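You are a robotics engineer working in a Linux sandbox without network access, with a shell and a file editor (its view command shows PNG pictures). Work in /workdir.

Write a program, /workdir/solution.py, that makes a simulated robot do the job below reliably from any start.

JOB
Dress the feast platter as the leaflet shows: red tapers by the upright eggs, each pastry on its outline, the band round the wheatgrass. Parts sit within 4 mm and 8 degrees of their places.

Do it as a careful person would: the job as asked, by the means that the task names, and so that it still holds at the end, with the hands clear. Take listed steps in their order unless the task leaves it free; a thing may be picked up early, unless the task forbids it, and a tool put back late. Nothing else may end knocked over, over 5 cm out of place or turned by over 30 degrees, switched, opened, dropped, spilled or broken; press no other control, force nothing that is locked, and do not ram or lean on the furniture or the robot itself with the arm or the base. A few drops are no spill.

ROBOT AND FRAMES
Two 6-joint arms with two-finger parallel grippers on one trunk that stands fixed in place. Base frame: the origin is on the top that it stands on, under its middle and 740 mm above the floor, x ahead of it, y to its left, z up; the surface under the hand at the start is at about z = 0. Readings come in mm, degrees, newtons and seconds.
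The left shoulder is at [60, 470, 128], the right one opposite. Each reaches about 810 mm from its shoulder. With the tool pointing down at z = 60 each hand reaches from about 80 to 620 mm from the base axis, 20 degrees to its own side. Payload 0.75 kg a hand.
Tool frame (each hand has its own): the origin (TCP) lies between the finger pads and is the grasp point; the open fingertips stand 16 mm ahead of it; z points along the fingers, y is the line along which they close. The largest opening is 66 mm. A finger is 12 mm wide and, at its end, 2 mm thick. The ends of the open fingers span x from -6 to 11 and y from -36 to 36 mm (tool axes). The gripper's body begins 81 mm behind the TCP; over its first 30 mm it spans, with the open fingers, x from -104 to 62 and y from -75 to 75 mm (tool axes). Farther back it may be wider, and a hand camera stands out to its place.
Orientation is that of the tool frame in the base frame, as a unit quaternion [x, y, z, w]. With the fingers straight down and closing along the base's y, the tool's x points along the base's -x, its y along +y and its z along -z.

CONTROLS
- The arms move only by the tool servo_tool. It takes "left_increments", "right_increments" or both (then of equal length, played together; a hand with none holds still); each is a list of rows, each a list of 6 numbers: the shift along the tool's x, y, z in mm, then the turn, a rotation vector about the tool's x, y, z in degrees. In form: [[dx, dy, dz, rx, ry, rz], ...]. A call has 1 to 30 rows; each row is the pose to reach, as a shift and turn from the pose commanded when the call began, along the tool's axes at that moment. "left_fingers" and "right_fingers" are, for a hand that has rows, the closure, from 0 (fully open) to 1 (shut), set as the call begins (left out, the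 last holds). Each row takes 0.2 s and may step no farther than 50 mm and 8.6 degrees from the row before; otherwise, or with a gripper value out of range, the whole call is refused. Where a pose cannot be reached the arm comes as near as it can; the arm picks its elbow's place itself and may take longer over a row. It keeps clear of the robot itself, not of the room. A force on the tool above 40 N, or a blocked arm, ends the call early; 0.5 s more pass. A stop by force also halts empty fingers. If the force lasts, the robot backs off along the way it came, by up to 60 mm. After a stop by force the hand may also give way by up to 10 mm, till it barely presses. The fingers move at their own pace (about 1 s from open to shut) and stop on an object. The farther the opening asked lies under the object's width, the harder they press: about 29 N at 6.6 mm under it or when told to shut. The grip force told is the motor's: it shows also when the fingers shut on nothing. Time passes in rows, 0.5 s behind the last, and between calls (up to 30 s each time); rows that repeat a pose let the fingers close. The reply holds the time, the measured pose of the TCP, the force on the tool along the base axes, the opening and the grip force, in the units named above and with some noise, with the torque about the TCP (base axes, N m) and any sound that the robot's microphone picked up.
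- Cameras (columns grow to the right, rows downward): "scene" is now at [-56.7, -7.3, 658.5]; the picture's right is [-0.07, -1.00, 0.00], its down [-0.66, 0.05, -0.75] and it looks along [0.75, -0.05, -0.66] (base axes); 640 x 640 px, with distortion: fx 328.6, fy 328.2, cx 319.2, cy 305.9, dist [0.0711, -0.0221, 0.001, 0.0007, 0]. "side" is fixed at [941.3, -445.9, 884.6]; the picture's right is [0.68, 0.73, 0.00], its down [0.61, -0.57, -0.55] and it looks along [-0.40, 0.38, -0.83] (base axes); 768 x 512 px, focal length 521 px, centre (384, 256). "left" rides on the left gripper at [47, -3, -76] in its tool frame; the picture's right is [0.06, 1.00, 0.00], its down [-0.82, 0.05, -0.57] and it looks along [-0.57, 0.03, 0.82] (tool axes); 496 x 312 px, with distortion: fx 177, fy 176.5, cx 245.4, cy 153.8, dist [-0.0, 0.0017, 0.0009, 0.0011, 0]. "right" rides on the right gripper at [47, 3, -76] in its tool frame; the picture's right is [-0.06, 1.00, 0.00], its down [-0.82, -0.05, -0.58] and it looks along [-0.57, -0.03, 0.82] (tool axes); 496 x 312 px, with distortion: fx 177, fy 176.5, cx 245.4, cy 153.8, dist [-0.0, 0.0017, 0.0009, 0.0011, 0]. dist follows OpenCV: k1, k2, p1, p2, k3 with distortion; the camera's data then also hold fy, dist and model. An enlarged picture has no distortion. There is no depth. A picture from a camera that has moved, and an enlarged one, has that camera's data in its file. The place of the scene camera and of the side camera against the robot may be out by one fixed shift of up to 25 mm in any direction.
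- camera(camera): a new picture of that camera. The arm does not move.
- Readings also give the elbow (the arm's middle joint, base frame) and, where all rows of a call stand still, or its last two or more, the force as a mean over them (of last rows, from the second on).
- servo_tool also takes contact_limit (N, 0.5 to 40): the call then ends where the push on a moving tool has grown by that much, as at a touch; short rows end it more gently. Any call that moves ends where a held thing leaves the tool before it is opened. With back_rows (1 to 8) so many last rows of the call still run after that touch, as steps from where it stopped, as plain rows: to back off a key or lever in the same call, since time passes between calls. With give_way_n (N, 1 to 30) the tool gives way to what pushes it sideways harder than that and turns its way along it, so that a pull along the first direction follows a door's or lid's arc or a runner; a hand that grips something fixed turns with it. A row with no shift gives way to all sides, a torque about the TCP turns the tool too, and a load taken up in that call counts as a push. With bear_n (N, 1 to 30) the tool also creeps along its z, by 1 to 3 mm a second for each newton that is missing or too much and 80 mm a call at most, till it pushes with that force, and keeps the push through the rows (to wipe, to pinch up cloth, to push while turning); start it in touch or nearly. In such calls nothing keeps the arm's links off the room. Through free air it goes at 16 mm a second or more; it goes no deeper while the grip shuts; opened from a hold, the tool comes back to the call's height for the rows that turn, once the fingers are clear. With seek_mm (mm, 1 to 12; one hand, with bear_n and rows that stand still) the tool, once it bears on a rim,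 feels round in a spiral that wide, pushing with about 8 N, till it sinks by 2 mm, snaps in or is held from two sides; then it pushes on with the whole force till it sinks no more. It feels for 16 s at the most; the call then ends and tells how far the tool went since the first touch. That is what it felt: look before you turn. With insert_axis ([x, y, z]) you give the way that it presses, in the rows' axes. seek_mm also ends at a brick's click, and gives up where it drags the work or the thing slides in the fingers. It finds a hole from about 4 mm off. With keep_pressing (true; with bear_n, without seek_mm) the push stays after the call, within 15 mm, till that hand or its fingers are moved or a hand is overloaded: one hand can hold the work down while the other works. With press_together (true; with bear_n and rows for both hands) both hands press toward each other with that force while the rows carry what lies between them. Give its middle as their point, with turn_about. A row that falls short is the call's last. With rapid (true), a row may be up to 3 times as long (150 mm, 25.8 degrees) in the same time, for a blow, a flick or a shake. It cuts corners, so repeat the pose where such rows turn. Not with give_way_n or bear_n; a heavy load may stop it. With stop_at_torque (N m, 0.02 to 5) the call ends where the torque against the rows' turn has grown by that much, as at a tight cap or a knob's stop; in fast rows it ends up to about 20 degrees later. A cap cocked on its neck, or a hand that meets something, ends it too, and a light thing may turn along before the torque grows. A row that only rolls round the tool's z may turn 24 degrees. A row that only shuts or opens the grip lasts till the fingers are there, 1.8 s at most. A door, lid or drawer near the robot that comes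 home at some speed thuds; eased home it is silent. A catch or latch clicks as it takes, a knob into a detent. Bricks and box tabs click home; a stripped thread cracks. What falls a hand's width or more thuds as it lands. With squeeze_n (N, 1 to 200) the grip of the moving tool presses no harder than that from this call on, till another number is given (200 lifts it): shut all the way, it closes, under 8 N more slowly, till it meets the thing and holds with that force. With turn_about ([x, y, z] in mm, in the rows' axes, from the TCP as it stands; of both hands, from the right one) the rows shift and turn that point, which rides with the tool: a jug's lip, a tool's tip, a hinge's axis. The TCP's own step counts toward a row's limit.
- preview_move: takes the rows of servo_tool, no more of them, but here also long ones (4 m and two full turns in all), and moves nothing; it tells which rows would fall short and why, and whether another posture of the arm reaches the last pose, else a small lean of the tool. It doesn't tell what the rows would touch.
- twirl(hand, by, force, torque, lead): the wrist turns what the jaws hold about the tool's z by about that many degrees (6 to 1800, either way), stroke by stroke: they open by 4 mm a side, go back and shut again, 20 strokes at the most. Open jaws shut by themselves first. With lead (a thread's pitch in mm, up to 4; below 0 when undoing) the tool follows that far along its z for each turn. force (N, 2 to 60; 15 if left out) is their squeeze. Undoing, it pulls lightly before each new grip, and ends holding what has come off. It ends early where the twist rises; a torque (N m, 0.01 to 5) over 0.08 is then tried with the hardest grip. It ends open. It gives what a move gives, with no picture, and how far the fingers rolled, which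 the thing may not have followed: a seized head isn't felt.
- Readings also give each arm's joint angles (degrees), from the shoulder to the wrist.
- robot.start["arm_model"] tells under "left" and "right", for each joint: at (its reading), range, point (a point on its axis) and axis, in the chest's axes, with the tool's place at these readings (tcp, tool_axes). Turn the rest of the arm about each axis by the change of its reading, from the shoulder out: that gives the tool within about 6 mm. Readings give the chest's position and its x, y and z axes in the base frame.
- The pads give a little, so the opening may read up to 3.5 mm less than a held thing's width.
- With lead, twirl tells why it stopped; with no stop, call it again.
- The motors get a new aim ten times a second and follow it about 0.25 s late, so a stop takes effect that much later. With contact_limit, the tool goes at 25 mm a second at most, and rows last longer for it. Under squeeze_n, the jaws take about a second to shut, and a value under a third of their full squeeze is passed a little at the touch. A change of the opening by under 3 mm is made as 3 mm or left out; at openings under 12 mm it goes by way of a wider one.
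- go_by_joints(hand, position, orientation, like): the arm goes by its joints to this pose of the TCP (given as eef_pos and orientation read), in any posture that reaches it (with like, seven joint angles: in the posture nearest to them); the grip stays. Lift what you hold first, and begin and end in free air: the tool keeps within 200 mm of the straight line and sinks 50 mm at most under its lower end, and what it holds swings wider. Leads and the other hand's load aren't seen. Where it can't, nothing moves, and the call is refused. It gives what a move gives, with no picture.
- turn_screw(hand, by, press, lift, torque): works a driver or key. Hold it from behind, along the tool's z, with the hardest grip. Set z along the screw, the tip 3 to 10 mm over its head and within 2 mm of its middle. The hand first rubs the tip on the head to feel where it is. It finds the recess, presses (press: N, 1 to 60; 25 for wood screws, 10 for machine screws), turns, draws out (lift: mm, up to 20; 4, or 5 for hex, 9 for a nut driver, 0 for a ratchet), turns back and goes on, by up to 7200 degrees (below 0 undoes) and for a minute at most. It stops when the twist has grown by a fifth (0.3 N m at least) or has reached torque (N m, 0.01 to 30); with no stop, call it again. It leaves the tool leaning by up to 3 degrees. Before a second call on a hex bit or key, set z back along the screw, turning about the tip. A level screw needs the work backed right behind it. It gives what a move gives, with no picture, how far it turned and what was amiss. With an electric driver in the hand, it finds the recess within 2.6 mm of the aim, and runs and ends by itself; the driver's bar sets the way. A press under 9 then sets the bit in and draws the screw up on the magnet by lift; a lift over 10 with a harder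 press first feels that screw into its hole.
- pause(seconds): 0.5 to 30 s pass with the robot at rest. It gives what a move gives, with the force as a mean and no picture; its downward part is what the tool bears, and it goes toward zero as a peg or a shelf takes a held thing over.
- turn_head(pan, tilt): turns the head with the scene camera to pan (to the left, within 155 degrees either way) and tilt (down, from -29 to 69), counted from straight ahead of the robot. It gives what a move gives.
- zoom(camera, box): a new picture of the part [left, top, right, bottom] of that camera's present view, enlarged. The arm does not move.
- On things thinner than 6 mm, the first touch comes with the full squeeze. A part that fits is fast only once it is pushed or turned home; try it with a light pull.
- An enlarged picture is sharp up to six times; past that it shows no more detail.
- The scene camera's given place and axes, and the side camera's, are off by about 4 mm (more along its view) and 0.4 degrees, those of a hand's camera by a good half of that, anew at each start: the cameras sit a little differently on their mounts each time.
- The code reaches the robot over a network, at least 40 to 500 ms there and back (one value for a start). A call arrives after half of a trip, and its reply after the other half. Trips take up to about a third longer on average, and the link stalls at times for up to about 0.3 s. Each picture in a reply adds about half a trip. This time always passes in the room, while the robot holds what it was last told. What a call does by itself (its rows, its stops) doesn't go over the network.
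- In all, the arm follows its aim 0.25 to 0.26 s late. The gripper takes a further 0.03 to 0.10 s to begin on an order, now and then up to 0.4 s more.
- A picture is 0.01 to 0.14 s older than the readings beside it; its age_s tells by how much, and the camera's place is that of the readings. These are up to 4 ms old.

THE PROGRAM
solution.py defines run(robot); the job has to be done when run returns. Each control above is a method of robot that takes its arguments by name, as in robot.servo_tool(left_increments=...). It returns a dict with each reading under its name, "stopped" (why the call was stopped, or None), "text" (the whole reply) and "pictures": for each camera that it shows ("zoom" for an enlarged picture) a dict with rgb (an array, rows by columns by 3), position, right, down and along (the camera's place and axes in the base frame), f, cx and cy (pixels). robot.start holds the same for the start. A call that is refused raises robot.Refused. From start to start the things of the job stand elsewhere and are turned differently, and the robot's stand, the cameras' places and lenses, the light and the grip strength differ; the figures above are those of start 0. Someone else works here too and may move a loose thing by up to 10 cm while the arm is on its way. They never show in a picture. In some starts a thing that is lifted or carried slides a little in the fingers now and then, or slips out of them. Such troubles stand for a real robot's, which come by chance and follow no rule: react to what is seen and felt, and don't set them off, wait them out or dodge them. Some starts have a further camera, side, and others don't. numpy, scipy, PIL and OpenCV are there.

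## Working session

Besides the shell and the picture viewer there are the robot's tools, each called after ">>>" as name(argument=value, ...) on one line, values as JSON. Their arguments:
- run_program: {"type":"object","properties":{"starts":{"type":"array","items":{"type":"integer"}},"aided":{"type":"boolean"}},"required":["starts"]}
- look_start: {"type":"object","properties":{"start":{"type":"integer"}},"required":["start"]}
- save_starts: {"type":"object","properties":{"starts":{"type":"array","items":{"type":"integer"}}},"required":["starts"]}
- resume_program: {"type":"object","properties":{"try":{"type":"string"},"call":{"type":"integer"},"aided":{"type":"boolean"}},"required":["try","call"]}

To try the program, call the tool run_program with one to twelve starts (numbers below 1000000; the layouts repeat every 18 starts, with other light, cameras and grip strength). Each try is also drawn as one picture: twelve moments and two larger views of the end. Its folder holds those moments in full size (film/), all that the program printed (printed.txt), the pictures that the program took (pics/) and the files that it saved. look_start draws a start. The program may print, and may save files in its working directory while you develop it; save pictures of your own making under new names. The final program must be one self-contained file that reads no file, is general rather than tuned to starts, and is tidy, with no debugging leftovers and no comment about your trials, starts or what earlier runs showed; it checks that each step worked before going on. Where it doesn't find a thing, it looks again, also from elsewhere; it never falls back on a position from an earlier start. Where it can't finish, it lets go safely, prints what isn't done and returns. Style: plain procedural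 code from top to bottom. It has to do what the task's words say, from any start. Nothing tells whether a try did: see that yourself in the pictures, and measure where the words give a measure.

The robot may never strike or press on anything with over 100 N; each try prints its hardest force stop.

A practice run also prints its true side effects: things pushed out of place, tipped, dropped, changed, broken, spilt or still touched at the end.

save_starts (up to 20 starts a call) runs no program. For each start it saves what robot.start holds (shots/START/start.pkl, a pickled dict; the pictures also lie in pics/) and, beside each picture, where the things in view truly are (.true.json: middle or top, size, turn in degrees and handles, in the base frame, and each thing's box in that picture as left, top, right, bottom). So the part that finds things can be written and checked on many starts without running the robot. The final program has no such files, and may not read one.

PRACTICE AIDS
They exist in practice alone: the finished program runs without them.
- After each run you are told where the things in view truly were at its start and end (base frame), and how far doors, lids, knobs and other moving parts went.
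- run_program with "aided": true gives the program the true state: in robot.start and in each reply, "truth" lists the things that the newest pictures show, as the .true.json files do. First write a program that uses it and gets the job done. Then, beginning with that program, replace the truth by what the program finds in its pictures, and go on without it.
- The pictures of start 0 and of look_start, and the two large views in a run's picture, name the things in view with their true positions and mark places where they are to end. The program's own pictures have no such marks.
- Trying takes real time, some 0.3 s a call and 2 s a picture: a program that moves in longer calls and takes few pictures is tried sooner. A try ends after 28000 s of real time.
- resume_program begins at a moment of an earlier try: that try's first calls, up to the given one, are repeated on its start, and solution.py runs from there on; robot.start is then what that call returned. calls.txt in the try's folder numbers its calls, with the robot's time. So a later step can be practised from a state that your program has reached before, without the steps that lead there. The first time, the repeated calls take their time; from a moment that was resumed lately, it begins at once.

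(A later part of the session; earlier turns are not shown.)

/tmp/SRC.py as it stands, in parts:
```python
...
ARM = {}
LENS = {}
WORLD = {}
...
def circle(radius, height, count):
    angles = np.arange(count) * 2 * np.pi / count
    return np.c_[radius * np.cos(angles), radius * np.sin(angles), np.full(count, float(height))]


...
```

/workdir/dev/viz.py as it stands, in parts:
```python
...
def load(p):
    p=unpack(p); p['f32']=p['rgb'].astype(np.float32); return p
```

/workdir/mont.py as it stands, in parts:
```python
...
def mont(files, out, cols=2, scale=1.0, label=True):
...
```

```bash
cd /workdir; cat src/p4_move.py src/p5_calib.py; cat dev/lib.py dev/hook_collect.py build.sh mont.py
```

```text
# ---------------------------------------------------------------- keeping clear

def box(xs, ys, zs):
    return np.array(list(itertools.product(xs, ys, zs)), float)


def faces(corners):
    return np.unique(ConvexHull(corners).equations.round(3), axis=0)


TIP = np.array([3.0, 0, 16])
FINGER = np.vstack([box(xs, ys, [z]) for z, xs, ys in (
    (16, (-2, 9), (0, 2.5)), (-20, (-15, 17), (3.3, 18.5)), (-50, (-27, 29), (6, 27.5)), (-81, (-24, 24), (6, 29)))])
BODY = [box((-38, 32), (-75, 75), (-104, -80)), box((-114, -38), (-23, 23), (-141, -91)),
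        box((32, 62), (-14, 14), (-94, -71)), box((-42, 26), (-30, 30), (-225, -104))]
FINGER_FACES, BODY_FACES = faces(FINGER), [faces(part) for part in BODY]
FINGER_EDGES = np.vstack([FINGER[:4] + (FINGER[4:8] - FINGER[:4]) * t for t in np.linspace(0, 1, 7)] + [FINGER[8:]])


def depth(points, planes):
    """Distance from a convex body, below nought inside it."""
    return np.max(points @ planes[:, :3].T + planes[:, 3], -1)


def ground(points, margin=0.0):
    """Height of the table, board or platter under the points."""
    height = np.where(norm(points[..., :2] - WORLD["platter"][:2, 3], axis=-1) < 163 + margin, FLOOR, 0.0)
    for board in WORLD["boards"]:
        inside = np.all(np.abs(apply(inv(board["pose"]), points)[..., :2]) < board["half"] + margin, -1)
        height = np.where(inside, BOARD_TOP, height)
    return height


def near(balls, points, reach):
    low, high = points.min(0) - reach, points.max(0) + reach
    return balls[np.all((balls[:, :3] + balls[:, 3:] > low) & (balls[:, :3] - balls[:, 3:] < high), 1)]


def hand_room(pose, opening, balls):
    """Least distance from the gripper to the balls, and its least height above the ground."""
    local = (balls[:, :3] - pose[:3, 3]) @ pose[:3, :3]
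    close = (np.abs(local[:, 1]) < 100 + balls[:, 3]) & (np.abs(local[:, 0] + 25) < 115 + balls[:, 3])
    local, radius = local[close], balls[close, 3]
    low = local[:, 2] > -105 - radius
    folded = np.c_[local[low, 0], np.abs(local[low, 1]) - opening / 2, local[low, 2]]
    room = np.min(depth(folded, FINGER_FACES) - radius[low], initial=25)
    high = local[:, 2] < -45 + radius
    for planes in BODY_FACES:
        room = np.min(depth(local[high], planes) - radius[high] - 2, initial=room)
    edge = FINGER_EDGES + [0, opening / 2, 0]
    points = apply(pose, np.vstack([edge, edge * [1, -1, 1], *BODY]))
    return room, np.min(points[:, 2] - ground(points, 3))


def arm_room(hand, q, balls):
    """Least distance from the upper arm, elbow and forearm to the balls."""
    parts = [ARM[hand]["base"] @ part for part in links(hand, q + ARM[hand]["offsets"])]
    spine = np.vstack([apply(parts[1], [[0, 0, z] for z in (180, 240, 300)]),
                       apply(parts[2], [[0, 0, z] for z in range(0, 301, 30)])])
    balls = near(balls, spine, 70)
    return np.min(norm(spine[:, None] - balls[:, :3], axis=-1) - balls[:, 3] - 45, initial=25)


def load_room(pose, load, balls):
    """Least distance from a carried thing, given as balls in the tool frame, to the balls and the ground."""
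    centres = apply(pose, load[:, :3])
    balls = near(balls, centres, 25 + load[:, 3].max())
    gaps = norm(centres[:, None] - balls[:, :3], axis=-1) - balls[:, 3] - load[:, 3:]
    return min(np.min(gaps, initial=25), np.min(centres[:, 2] - load[:, 3] - ground(centres, 8)))


def room_at(hand, q, opening, balls, load=None):
    pose = tool_at(hand, q)
    room = min(*hand_room(pose, opening, balls), arm_room(hand, q, balls))
    return room if load is None else min(room, load_room(pose, load, balls))


def within_reach(hand, pose):
    """The pose, drawn towards the shoulder as far as needed to keep the elbow bent."""
    for _ in range(60):
        q = joints_for(hand, pose)
        if min(q[2], q[2] + ARM[hand]["offsets"][2]) > JOINT_LOW[2] - 2:
            break
        wrist = pose[:3, 3] - HAND_LENGTH * pose[:3, 2] - SHOULDER[hand]
        pose = frame(-2 * unit(wrist * [1, 1, 0])) @ pose
    return pose


def lifted(hand, pose, height):
    return within_reach(hand, shift(z=max(0.0, height - pose[2, 3])) @ pose)


def swing(hand, start, end, height, pace):
    """Postures of an eased move by the joints, the tool kept at or above the height."""
    a, b = joints_for(hand, start), joints_for(hand, end)
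    steps = tool_at(hand, a + (b - a) * np.linspace(0, 1, 9)[:, None])
    steps = np.array([to_row(inv(p) @ q) for p, q in zip(steps, steps[1:])])
    count = 1 + int(11 * max(norm(steps[:, :3], axis=1).max() / pace, norm(steps[:, 3:], axis=1).max() / 7.5))
    shares = np.arange(1, count + 1) / count
    path = []
    for share in shares - 0.06 * np.sin(2 * np.pi * shares):
        plain = a + (b - a) * share
        raised = joints_for(hand, lifted(hand, tool_at(hand, plain), height))
        path.append(raised if np.abs(raised - plain).max() < 40 and joint_margin(hand, raised) > -6 else plain)
    return path


def route(hand, goal, opening, balls, load):
    """Up, across and down to the goal, no higher than needed; nothing where no way is clear."""
    start, pace = tool(hand), 40 if load is None else 30
    ends = min(room_at(hand, q, opening, balls, load) for q in (ARM[hand]["q"], joints_for(hand, goal)))
    for needed in (12, 6):
        for height in np.arange(min(start[2, 3], goal[2, 3]), 330, 15):
            above, over = lifted(hand, start, height), lifted(hand, goal, height)
            across = swing(hand, above, over, height, pace)
            finer = [(a + b) / 2 for a, b in zip([joints_for(hand, above)] + across, across)] + across
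            if any(room_at(hand, q, opening, balls, load) < needed for q in finer + [joints_for(hand, above)]):
                continue
            rise = line(hand, start, above, 20) if height > start[2, 3] + 1 else []
            sink = line(hand, over, goal, 15) if height > goal[2, 3] + 1 else []
            if all(room_at(hand, q, opening, balls, load) > min(ends - 2, 4) for q in rise + sink):
                return rise + rise[-1:] + across + across[-1:] * bool(sink) + sink
    return None


def travel(robot, hand, goal, opening=None, must=True):
    """Take the hand, with what it holds, to the goal by a clear way."""
    arm = ARM[hand]
    options = {} if opening is None else {hand + "_fingers": closure(opening)}
    for _ in range(3):
        held = arm["held"]
        load = None if held is None else placed_balls(held["kind"], held["in_hand"])
        path = route(hand, goal, max(arm["gap"], opening or 0), obstacles(), load)
        if path is None:
            break
        stopped = drive(robot, {hand: path}, **options)
        if not stopped:
            return True
        if held is not None and not holding(hand):
            raise Trouble(f"the {held['kind']} slipped out")
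        anchor(robot, hand)
    if must:
        raise Trouble(f"the {hand} hand found no clear way")
    return False


# ---------------------------------------------------------------- calibrating the arms

PARK = {hand: pointing_down([260, -520 * SIDE[hand], 260]) for hand in HANDS}
VIEWPOINTS = np.array([[-14, 28, 48, -29, 95, -64], [-7, -4, 110, 9, 34, -118], [-8, 22, 84, -39, 30, -70],
                       [-18, 39, 51, 38, 101, -30], [-35, 2, 114, 60, 53, -11], [-6, 22, 72, 10, 98, 16],
                       [-2, 22, 85, 46, 33, 74], [-13, 49, 36, 48, 80, 134], [-43, 11, 89, 41, 72, 156]], float)
ARM_DOUBT = np.r_[[3] * 6, 15, 15, 3, 0.6, 0.6, 0.6, 1.5, 1.5, 5, 0.25, 0.25, 0.25]


def take_stock(robot):
    for store in (ARM, LENS, WORLD):
        store.clear()
    for camera in ("scene",) + HANDS:
        LENS[camera] = dict(robot.start["pictures"][camera], gain=np.ones(3, np.float32))
    WORLD.update(scene=given_pose(LENS["scene"]), things=[], boards=[], leaflet=None)
    for hand in HANDS:
        ARM[hand] = dict(sent=reading_pose(robot.start, hand), held=None, lag=np.c_[np.zeros(6), -SAG, FRICTION],
                         lag_spread=np.tile(np.diag([0.1, 0.2, 0.1]) ** 2, (6, 1, 1)),
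                         given_mount=inv(reading_pose(robot.start, hand)) @ given_pose(LENS[hand]))
        set_errors(hand, np.zeros(18))
    note(robot.start)


def set_errors(hand, errors):
    ARM[hand].update(offsets=errors[:6], mount=ARM[hand]["given_mount"] @ from_row(errors[12:]),
                     base=frame(SHOULDER[hand]) @ from_row(errors[6:12]) @ frame(-SHOULDER[hand]))


def fit_arm(hand, sightings):
    """Fit joint offsets, base and camera mount to the platter poses seen; returns each sighting's misfit."""
    errors, trust = np.zeros(18), np.ones(len(sightings))

    def misfit(change):
        set_errors(hand, errors + change)
        return np.concatenate([root @ to_row(inv(seen) @ inv(tool_at(hand, q) @ ARM[hand]["mount"]) @ WORLD["platter"])
                               for q, seen, root in sightings])

    for turn_of_fit in range(7):
        error, slope = jacobian(misfit, 18)
        sizes = norm(error.reshape(-1, 6), axis=1)
        if turn_of_fit > 2:
            trust = 1 / (1 + (sizes / 4) ** 2)
        weight = np.repeat(trust, 6)
        errors = errors - np.linalg.solve(slope.T @ (slope * weight[:, None]) + np.diag(ARM_DOUBT ** -2.0),
                                          slope.T @ (weight * error) + errors / ARM_DOUBT ** 2)
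    set_errors(hand, errors)
    return sizes


def sight_platter(robot, hand, first):
    """The platter's pose in the hand camera, or nothing where too little of it shows."""
    platter = WORLD["platter"]
    view = look(robot, hand, around(platter[:3, 3], 220 if first else 175))
    yaw = heading(platter[:3, 0])
    guesses = [platter, search_platter(view, platter[:3, 3], 75, yaw + np.arange(-12, 13, 2))]
    fits = [fit_marks(view, guess, [20, 20, 20, 5, 5, 5], (16, 12, 8, 6, 4, 3, 2)) for guess in guesses]
    seen, information, count = max(fits, key=lambda fit: fit[2])
    if count < 120:
        return []
    if first:
        balance(hand, view, seen)
    spread = 9 * inv(information) + np.diag([0.15] * 3 + [0.04] * 3) ** 2
    return [(view["q"], inv(view["pose"]) @ seen, np.linalg.cholesky(inv(spread)).T)]


def calibrate(robot, hand):
    """Look at the platter from many postures to learn where this hand truly is."""
    for _ in range(3):
        sightings, before = [], WORLD["platter"]
        facing = SIDE[hand] * heading(before[:3, 3] - SHOULDER[hand])
        for viewpoint in VIEWPOINTS:
            q = viewpoint + [min(facing, 52), 0, 0, 0, 0, 0] - ARM[hand]["offsets"]
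            if travel(robot, hand, tool_at(hand, q), must=False):
                sightings += sight_platter(robot, hand, not sightings)
            if sightings:
                sizes = fit_arm(hand, sightings)
        travel(robot, hand, PARK[hand])
        find_platter(robot)
        if sightings and np.sum(sizes < 4) >= 5 and norm(to_row(inv(before) @ WORLD["platter"])) < 1.5:
            return
    raise Trouble(f"the {hand} arm could not be calibrated")
import sys,pickle,time,glob,json,os; sys.path[:0]=['/workdir/dev','/workdir']
import numpy as np
SRC=''.join(open(f).read() for f in sorted(glob.glob('/workdir/src/p*.py')))
exec(compile(SRC,'SRC','exec'))
open('/tmp/SRC.py','w').write(SRC)
from base import unpack
from mont import mont
np.set_printoptions(precision=2,suppress=True,linewidth=190)
class R: pass

import pickle
def _pack(v):
    v=dict(v); g=LENS[v['camera']]['gain']; v['gain']=g; v['png']=cv2.imencode('.png',np.uint8(np.round(v.pop('image')/g)))[1]; return v
def run(robot):
    np.set_printoptions(precision=2,suppress=True,linewidth=190)
    take_stock(robot); WORLD['platter']=shift(510,0,4)
    out=dict(truth=robot.start['truth'],scene=[],hand=[],start={k:v for k,v in robot.start.items() if k not in('pictures','truth')})
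    for h in HANDS: travel(robot,h,PARK[h]); anchor(robot,h)
    level_world(robot); P=WORLD['platter']
    out['scene'].append(_pack(look(robot,'scene')))
    for c,r,lo,hi in [(P[:3,3],180,0,0),((530,330),250,0,30),((530,-330),250,0,100),((200,0),280,0,260)]+[((x,y),110,0,30) for x in (420,630) for y in (220,380,-260,-420)]:
        out['scene'].append(_pack(look(robot,'scene',around(c,r,lo,hi))))
    global fit_arm
    plain=fit_arm
    def fit_arm(hand,s):
        z=plain(hand,s); out['sight',hand]=s
        out['z',hand]=z
        return z
    for h in HANDS:
        calibrate(robot,h)
    off=np.r_[P[:2,3]-out['truth'][0]['centre'][:2],0]; out['off']=off
    todo=[('right',np.array(t['centre'])+off,t['name']) for i,t in enumerate(out['truth']) if i in (1,2,3,8,9,10,11)]
    todo+=[('left',np.array(t['centre'])+off,t['name']) for t in out['truth'][12:14]]+[('left',np.array(out['truth'][3]['centre'])*[1,1,0]+off+[x,y+435,20],'far') for x in (215,305) for y in (210,290,370)]
    rng=np.random.default_rng(int(abs(P[0,3])*100))
    for h,c,name in todo:
        az=heading(c-SHOULDER[h])
        for k in range(200):
            T=pointing_down(np.r_[c[:2],0]+turn('z',az)[:3,:3]@[rng.uniform(-90,0),rng.uniform(-30,30),rng.uniform(140,160) if h=='right' else rng.uniform(70,110)],az+rng.uniform(-160,160),rng.uniform(0,45),az+rng.uniform(-50,50))
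            l=apply(inv(T@ARM[h]['mount']),c); q=joints_for(h,T)
            if joint_margin(h,q)>0 and abs(l[0]/l[2])<.3 and -.55<l[1]/l[2]<0 and hand_room(T,66,np.zeros((0,4)))[1]>(122 if h=='right' else 50): break
        else: continue
        if h=='left' and tool('right')[1,3]>-500: travel(robot,'right',PARK['right'])
        if h=='left' and tool(h)[2,3]>200: travel(robot,h,within_reach(h,pointing_down([450,280,200])))
        travel(robot,h,T); out.setdefault('err',[]).append((h,tool(h)[:3,3]-T[:3,3]))
        out['hand'].append((name,c,_pack(look(robot,h,around(c,70 if name=='far' else 45,max(0,c[2]-50),c[2]+(50 if c[2]>45 else 25))))))
    out['ARM']=ARM; out['WORLD']=WORLD; out['LENS']={k:{a:b for a,b in v.items() if a!='rgb'} for k,v in LENS.items()}
    pickle.dump(out,open('data.pkl','wb'))
#!/bin/sh
# build.sh [hook ...]: solution.py = src/p*.py + hooks
cd /workdir; cat src/p*.py > solution.py; for h in "$@"; do cat dev/$h.py >> solution.py; done; python3 -m py_compile solution.py && wc -l solution.py
import sys, cv2, numpy as np
def mont(files, out, cols=2, scale=1.0, label=True):
    ims=[]
    for f in files:
        im=cv2.imread(f) if isinstance(f,str) else f
        if scale!=1: im=cv2.resize(im,None,fx=scale,fy=scale,interpolation=cv2.INTER_AREA if scale<1 else cv2.INTER_CUBIC)
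        if label and isinstance(f,str):
            im=im.copy(); cv2.putText(im,f.split('/')[-1][:-4],(4,14),0,0.45,(0,255,0),1)
        ims.append(im)
    H=max(i.shape[0] for i in ims); W=max(i.shape[1] for i in ims)
    rows=(len(ims)+cols-1)//cols
    o=np.zeros((rows*H,cols*W,3),np.uint8)
    for k,im in enumerate(ims):
        o[k//cols*H:k//cols*H+im.shape[0],k%cols*W:k%cols*W+im.shape[1]]=im
    cv2.imwrite(out,o)
if __name__=='__main__':
    mont(sys.argv[4:],sys.argv[1],int(sys.argv[2]),float(sys.argv[3]))
```

View /workdir/start0/pics/000_side.png

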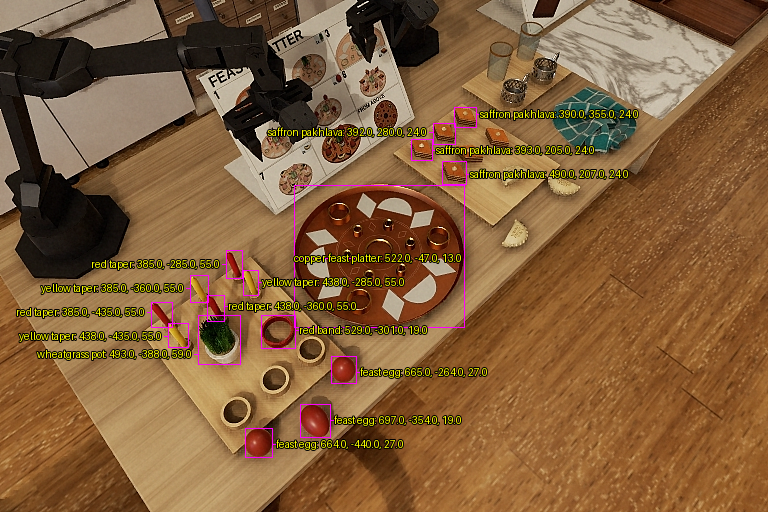

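```bash
cd /workdir; cat > /tmp/a.py <<'E'
exec(open('/workdir/dev/lib.py').read())
d=pickle.load(open('/workdir/runs/009_start3/data.pkl','rb'))
def bgr(v): return np.uint8(np.clip(cv2.imdecode(v['png'],1)*v['gain'],0,255))[...,::-1].copy()
print([ (bgr(v).shape,round(v['f'])) for v in d['scene']])
print([(n,bgr(v).shape,round(v['f'])) for n,c,v in d['hand']])
mont([bgr(d['scene'][i]) for i in (0,1,2,3)],'/tmp/m.png',2,1)
for t in d['truth']: print(t)
print(d['off'])
E
python3 /tmp/a.py
```

```text
[((640, 640, 3), 304), ((640, 640, 3), 1524), ((640, 640, 3), 975), ((640, 640, 3), 934), ((640, 640, 3), 493), ((640, 640, 3), 1744), ((640, 640, 3), 1758), ((640, 640, 3), 1746), ((640, 640, 3), 1775), ((640, 640, 3), 1760), ((640, 640, 3), 1766), ((640, 640, 3), 1778), ((640, 640, 3), 1766)]
[('wheatgrass pot', (312, 496, 3), 499), ('red band', (312, 496, 3), 503), ('red taper', (312, 496, 3), 392), ('yellow taper', (312, 496, 3), 443), ('feast egg', (312, 496, 3), 528), ('feast egg', (312, 496, 3), 508), ('feast egg', (312, 496, 3), 590), ('saffron pakhlava', (312, 496, 3), 413), ('saffron pakhlava', (312, 496, 3), 566), ('far', (312, 496, 3), 339), ('far', (312, 496, 3), 321), ('far', (312, 496, 3), 317), ('far', (312, 496, 3), 389), ('far', (312, 496, 3), 419), ('far', (312, 496, 3), 292)]
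{'name': 'copper feast platter', 'centre': [522.0, -41.0, 13.0], 'size': [336.0, 336.0, 25.0], 'yaw': 90.0, 'tilt': 0, 'foot_top_z': [0.0, 25.0]}
{'name': 'wheatgrass pot', 'centre': [545.0, -390.0, 59.0], 'size': [57.0, 57.0, 98.0], 'yaw': 134.0, 'tilt': 0, 'foot_top_z': [10.0, 108.0]}
{'name': 'red band', 'centre': [536.0, -304.0, 19.0], 'size': [57.0, 57.0, 18.0], 'yaw': 90.0, 'tilt': 0, 'foot_top_z': [10.0, 28.0]}
{'name': 'red taper', 'centre': [405.0, -433.0, 55.0], 'size': [12.0, 12.0, 90.0], 'yaw': 90.0, 'tilt': 0, 'foot_top_z': [10.0, 100.0]}
{'name': 'red taper', 'centre': [406.0, -283.0, 55.0], 'size': [12.0, 12.0, 90.0], 'yaw': 90.0, 'tilt': 0, 'foot_top_z': [10.0, 100.0]}
{'name': 'red taper', 'centre': [458.0, -358.0, 55.0], 'size': [12.0, 12.0, 90.0], 'yaw': 90.0, 'tilt': 0, 'foot_top_z': [10.0, 100.0]}
{'name': 'yellow taper', 'centre': [405.0, -358.0, 55.0], 'size': [12.0, 12.0, 90.0], 'yaw': 90.0, 'tilt': 0, 'foot_top_z': [10.0, 100.0]}
{'name': 'yellow taper', 'centre': [458.0, -433.0, 55.0], 'size': [12.0, 12.0, 90.0], 'yaw': 90.0, 'tilt': 0, 'foot_top_z': [10.0, 100.0]}
{'name': 'yellow taper', 'centre': [459.0, -283.0, 55.0], 'size': [12.0, 12.0, 90.0], 'yaw': 90.0, 'tilt': 0, 'foot_top_z': [10.0, 100.0]}
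{'name': 'feast egg', 'centre': [686.0, -414.0, 27.0], 'size': [42.0, 42.0, 53.0], 'yaw': -1.0, 'tilt': 0, 'foot_top_z': [0.0, 53.0]}
{'name': 'feast egg', 'centre': [620.0, -360.0, 39.0], 'size': [42.0, 42.0, 53.0], 'yaw': 90.0, 'tilt': 0, 'foot_top_z': [13.0, 66.0]}
{'name': 'feast egg', 'centre': [621.0, -282.0, 39.0], 'size': [42.0, 42.0, 53.0], 'yaw': 90.0, 'tilt': 0, 'foot_top_z': [13.0, 66.0]}
{'name': 'saffron pakhlava', 'centre': [406.0, 176.0, 24.0], 'size': [66.0, 40.0, 28.0], 'yaw': -29.0, 'tilt': 0, 'foot_top_z': [10.0, 38.0]}
{'name': 'saffron pakhlava', 'centre': [386.0, 283.0, 24.0], 'size': [66.0, 40.0, 28.0], 'yaw': 178.0, 'tilt': 0, 'foot_top_z': [10.0, 38.0]}
{'name': 'saffron pakhlava', 'centre': [389.0, 358.0, 24.0], 'size': [66.0, 40.0, 28.0], 'yaw': 178.0, 'tilt': 0, 'foot_top_z': [10.0, 38.0]}
{'name': 'saffron pakhlava', 'centre': [502.0, 185.0, 24.0], 'size': [66.0, 40.0, 28.0], 'yaw': 92.0, 'tilt': 0, 'foot_top_z': [10.0, 38.0]}
[14.04 -3.9   0.  ]
```

View /tmp/m.png

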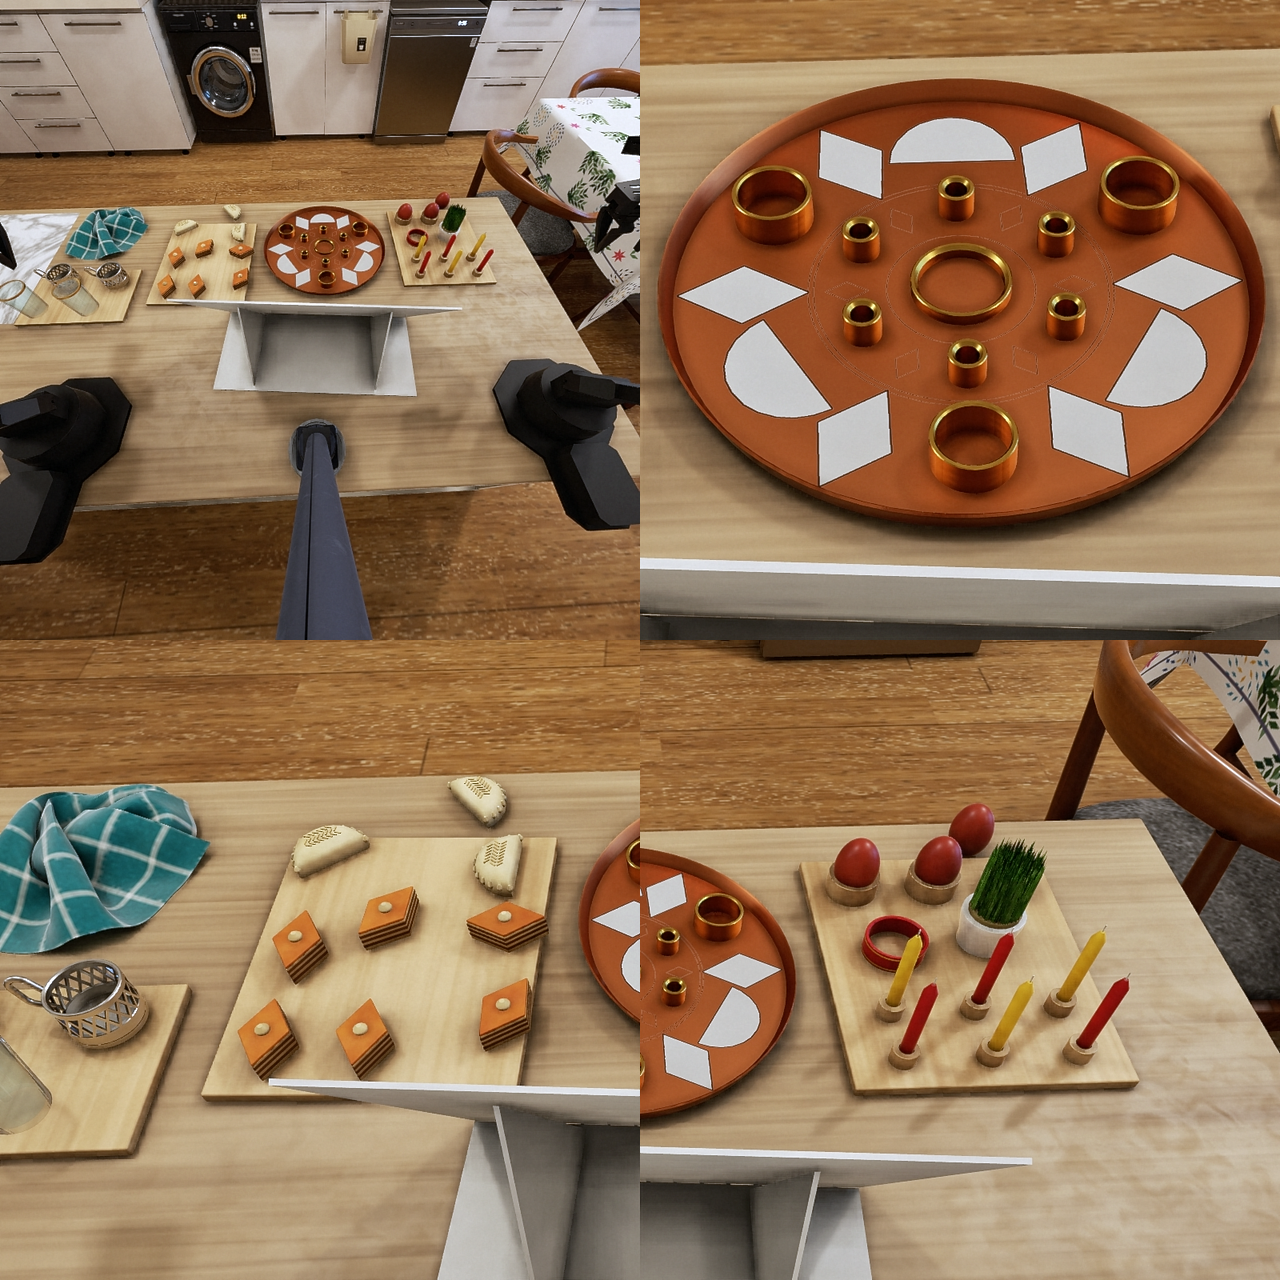

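```bash
cd /workdir; cat >> dev/lib.py <<'E'
DATA={0:'006_start0',1:'006_start1',**{s:'009_start%d'%s for s in (3,5,6,7,8,9,11,13,15,17)}}
def view_of(v):
    v=dict(v); v['image']=cv2.imdecode(v['png'],1).astype(np.float32)*v['gain']; return v
def load(s):
    d=pickle.load(open('/workdir/runs/%s/data.pkl'%DATA[s],'rb'))
    for k,st in (('ARM',ARM),('WORLD',WORLD),('LENS',LENS)): st.clear(); st.update(d[k])
    d['scene']=[view_of(v) for v in d['scene']]; d['hand']=[(n,c,view_of(v)) for n,c,v in d['hand']]
    return d
def bgr(v,k=1): 
    im=np.uint8(np.clip(np.nan_to_num(v['image'] if isinstance(v,dict) else v),0,255))[...,::-1].copy()
    return im if k==1 else cv2.resize(im,None,fx=k,fy=k,interpolation=cv2.INTER_CUBIC)
def dots(im,px,k=1,col=(0,255,0),r=1):
    for p in np.asarray(px).reshape(-1,2):
        if np.all(np.abs(p)<5000): cv2.circle(im,tuple(np.int32((p*k-.5)*16)),int(r*16),col,-1,cv2.LINE_AA,4)
    return im
E
cat > /tmp/a.py <<'E'
exec(open('/workdir/dev/lib.py').read())
d=load(3)
mont([bgr(v) for n,c,v in d['hand']],'/tmp/m.png',3,1)
E
python3 /tmp/a.py
```

```text
(no output)
```

View /tmp/m.png

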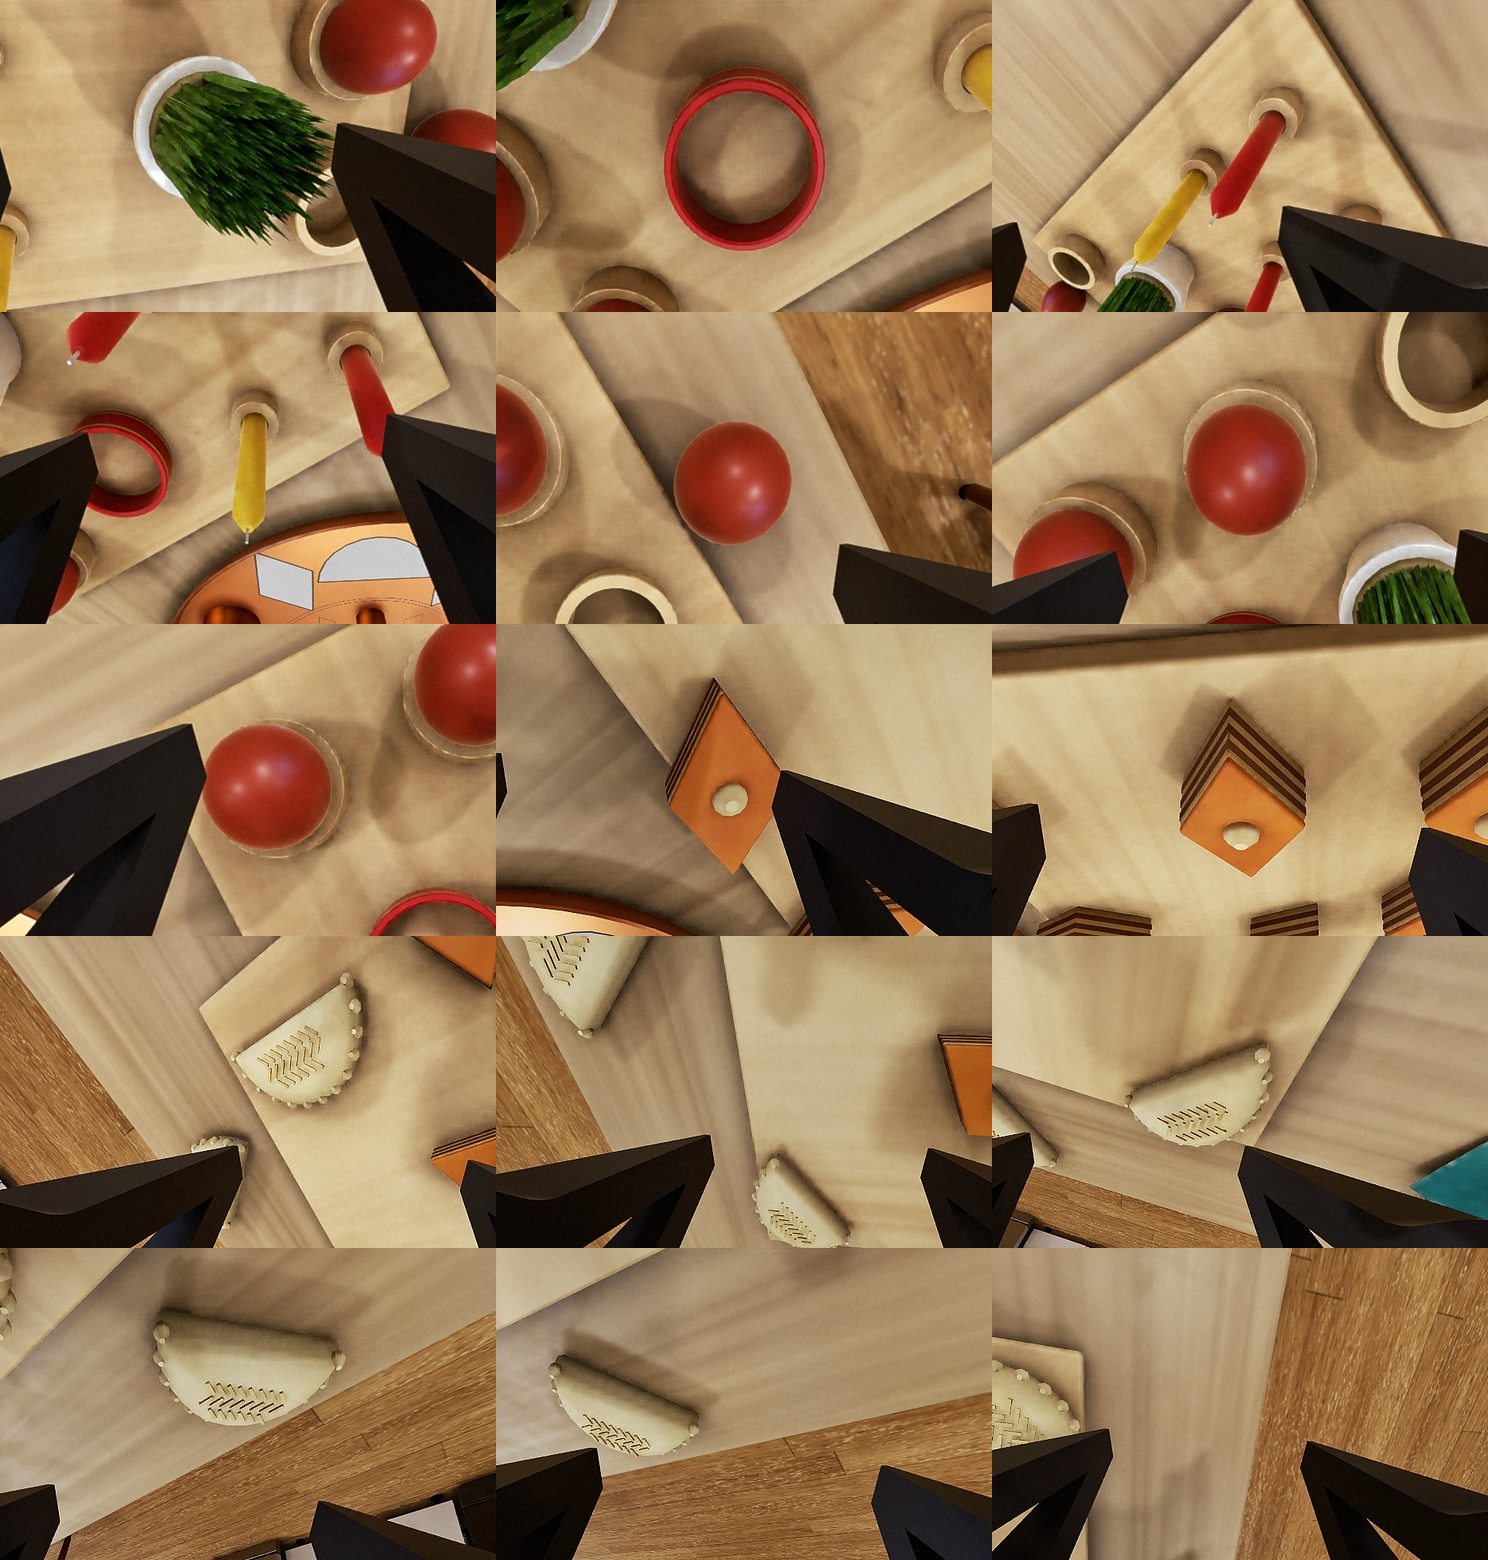

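```bash
cd /workdir; cat > /tmp/a.py <<'E'
exec(open('/workdir/dev/lib.py').read())
ims=[];ims2=[]
for s in DATA:
    d=load(s); a=bgr(d['scene'][2])[100:500,100:]; cv2.putText(a,str(s),(5,25),0,.8,(0,255,0),2); ims.append(a)
    a=bgr(d['scene'][3])[110:510,60:600]; cv2.putText(a,str(s),(5,25),0,.8,(0,255,0),2); ims2.append(a)
mont(ims,'/tmp/m.png',4,.75); mont(ims2,'/tmp/m2.png',4,.75)
E
python3 /tmp/a.py
```

```text
(no output)
```

View /tmp/m.png

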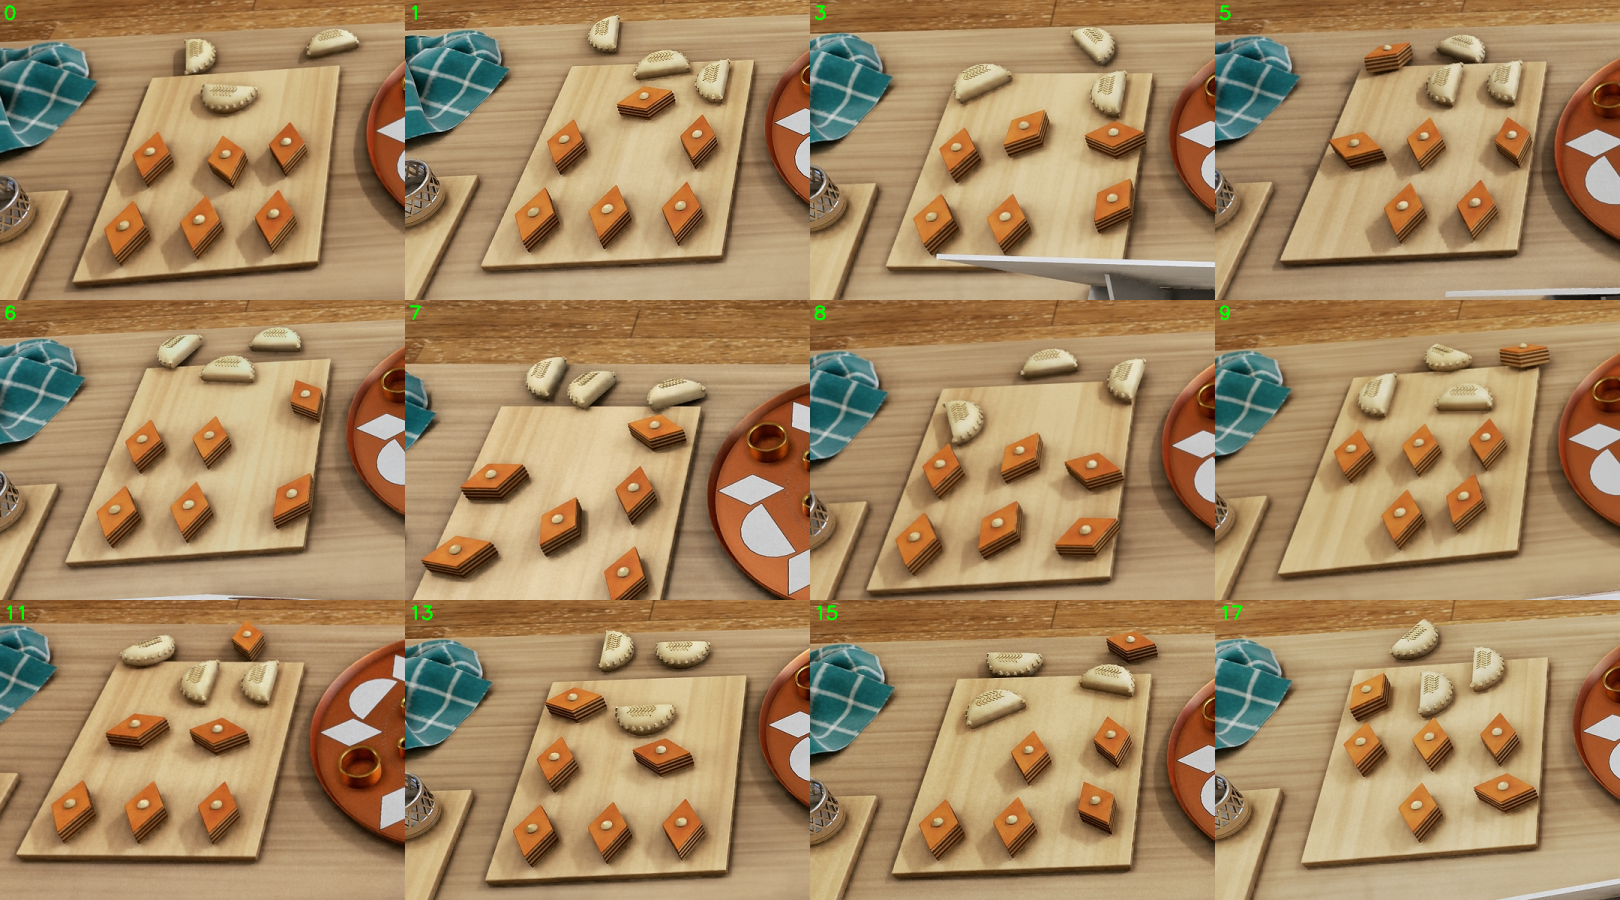

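View /tmp/m2.png

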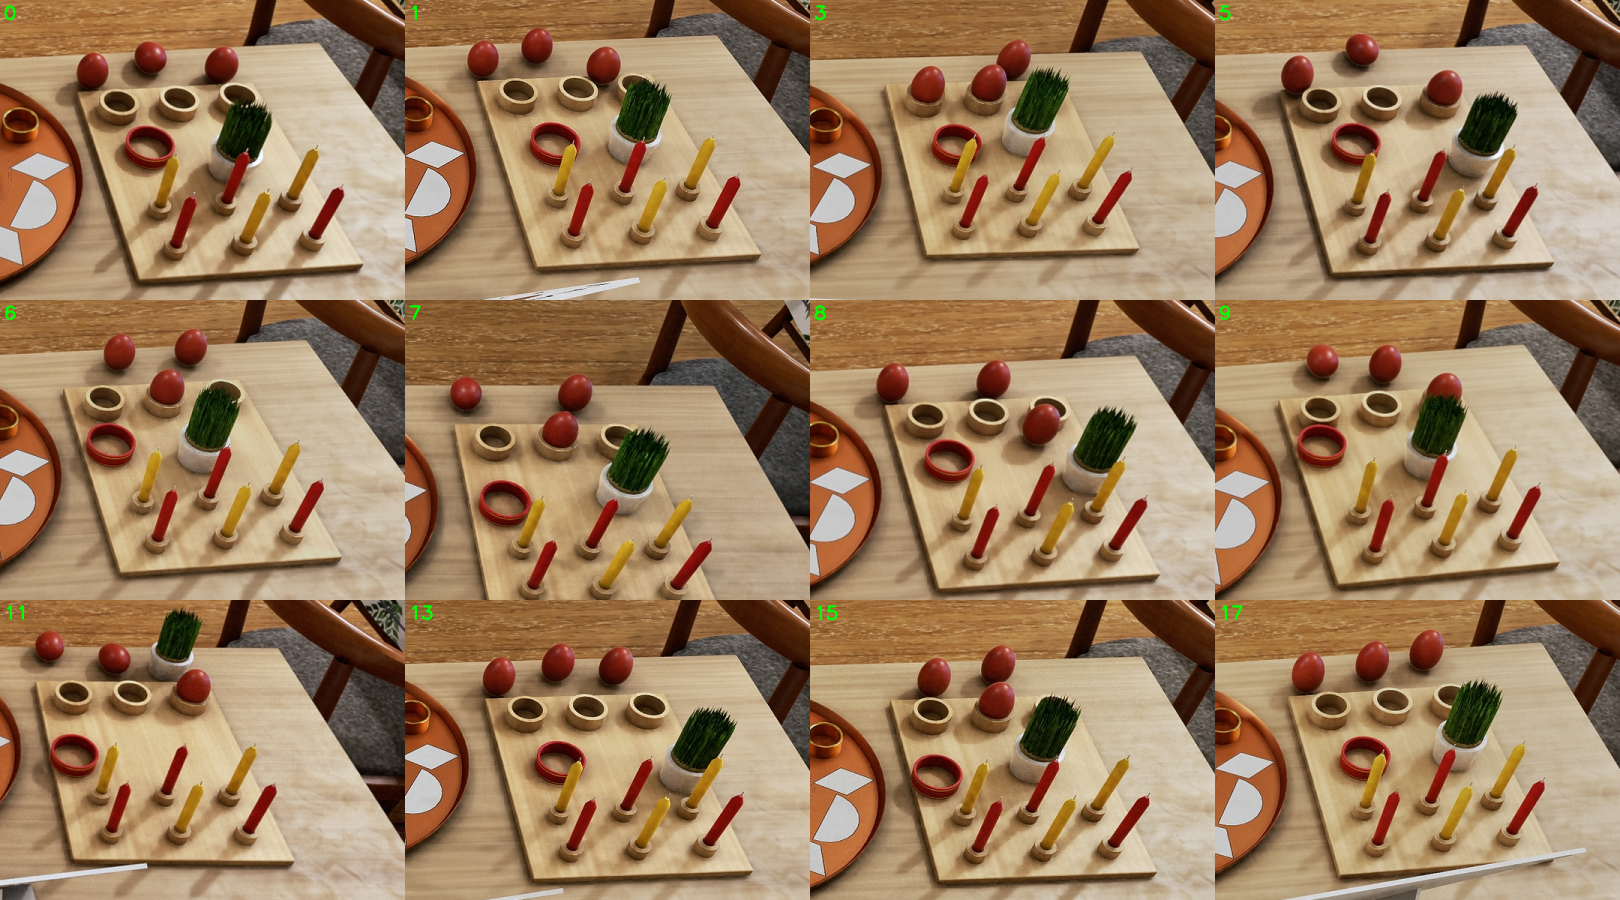

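```bash
cd /workdir; cat > /tmp/a.py <<'E'
exec(open('/workdir/dev/lib.py').read())
ims=[]
for s in DATA:
    d=load(s)
    for k,(n,c,v) in enumerate(d['hand']):
        if n=='far':
            a=cv2.resize(bgr(v),None,fx=.36,fy=.36,interpolation=cv2.INTER_AREA); cv2.putText(a,'%d/%d'%(s,k),(2,12),0,.45,(0,255,0),1); ims.append(a)
mont(ims,'/tmp/m.png',9,1)
E
python3 /tmp/a.py
```

```text
(no output)
```

View /tmp/m.png

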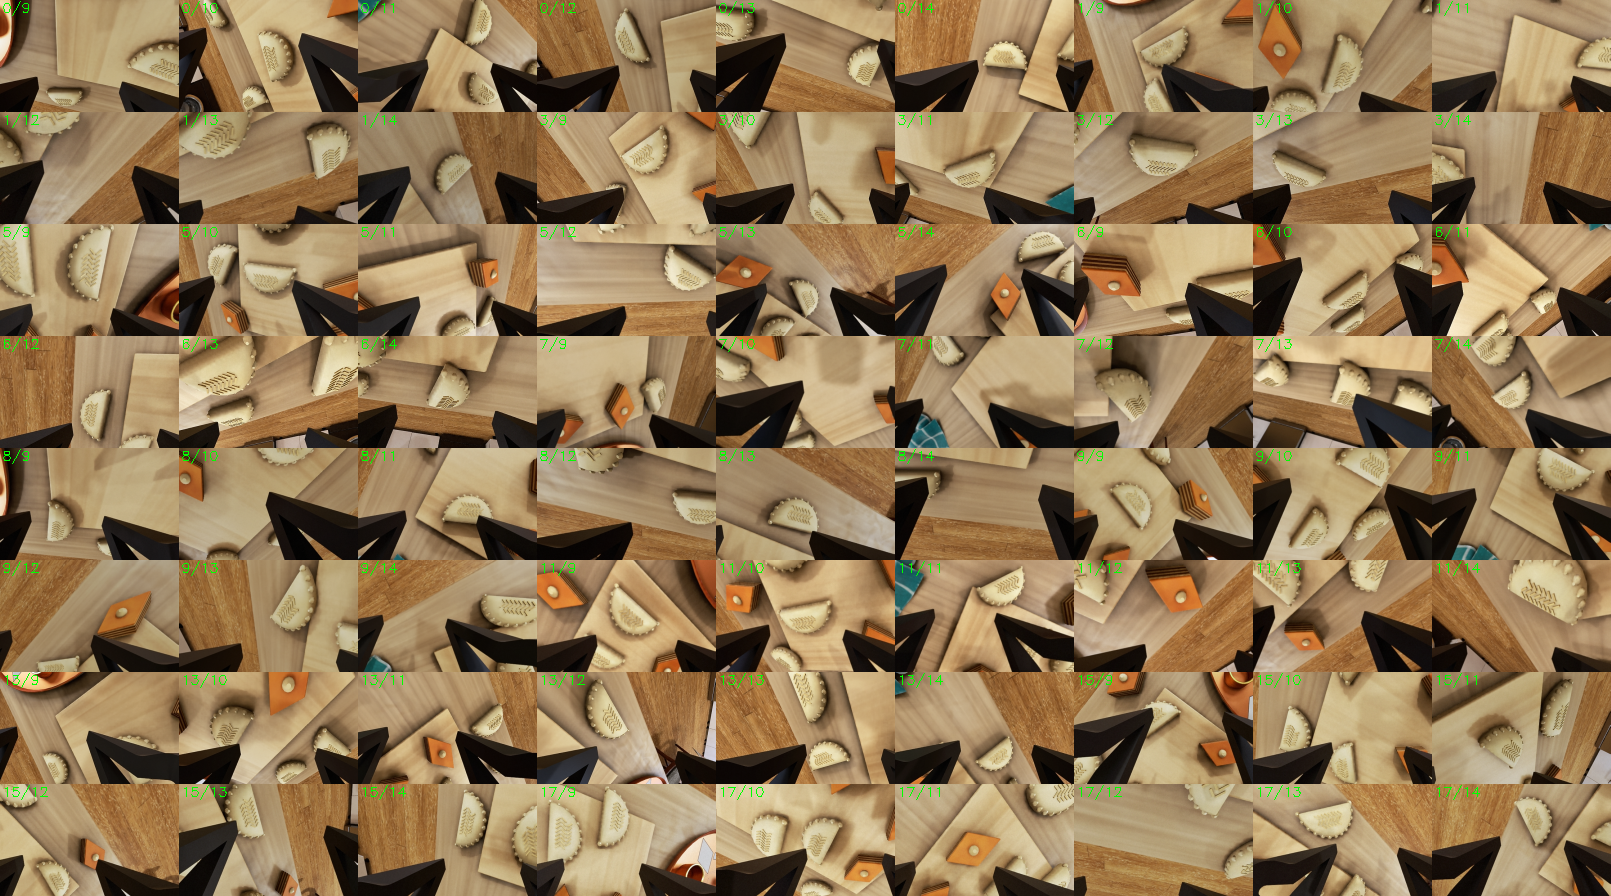

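```bash
cd /workdir; cat > /tmp/a.py <<'E'
exec(open('/workdir/dev/lib.py').read())
ims=[]
for s,k,cx,cy in [(5,9,255,110),(11,14,235,85),(3,12,245,115),(6,14,240,135),(7,12,145,165),(17,13,200,95)]:
    d=load(s); v=d['hand'][k][2]; a=cv2.getRectSubPix(bgr(v),(250,220),(cx,cy)); ims.append(cv2.resize(a,None,fx=2.1,fy=2.1,interpolation=cv2.INTER_CUBIC))
mont(ims,'/tmp/m.png',3,1)
E
python3 /tmp/a.py
```

```text
(no output)
```

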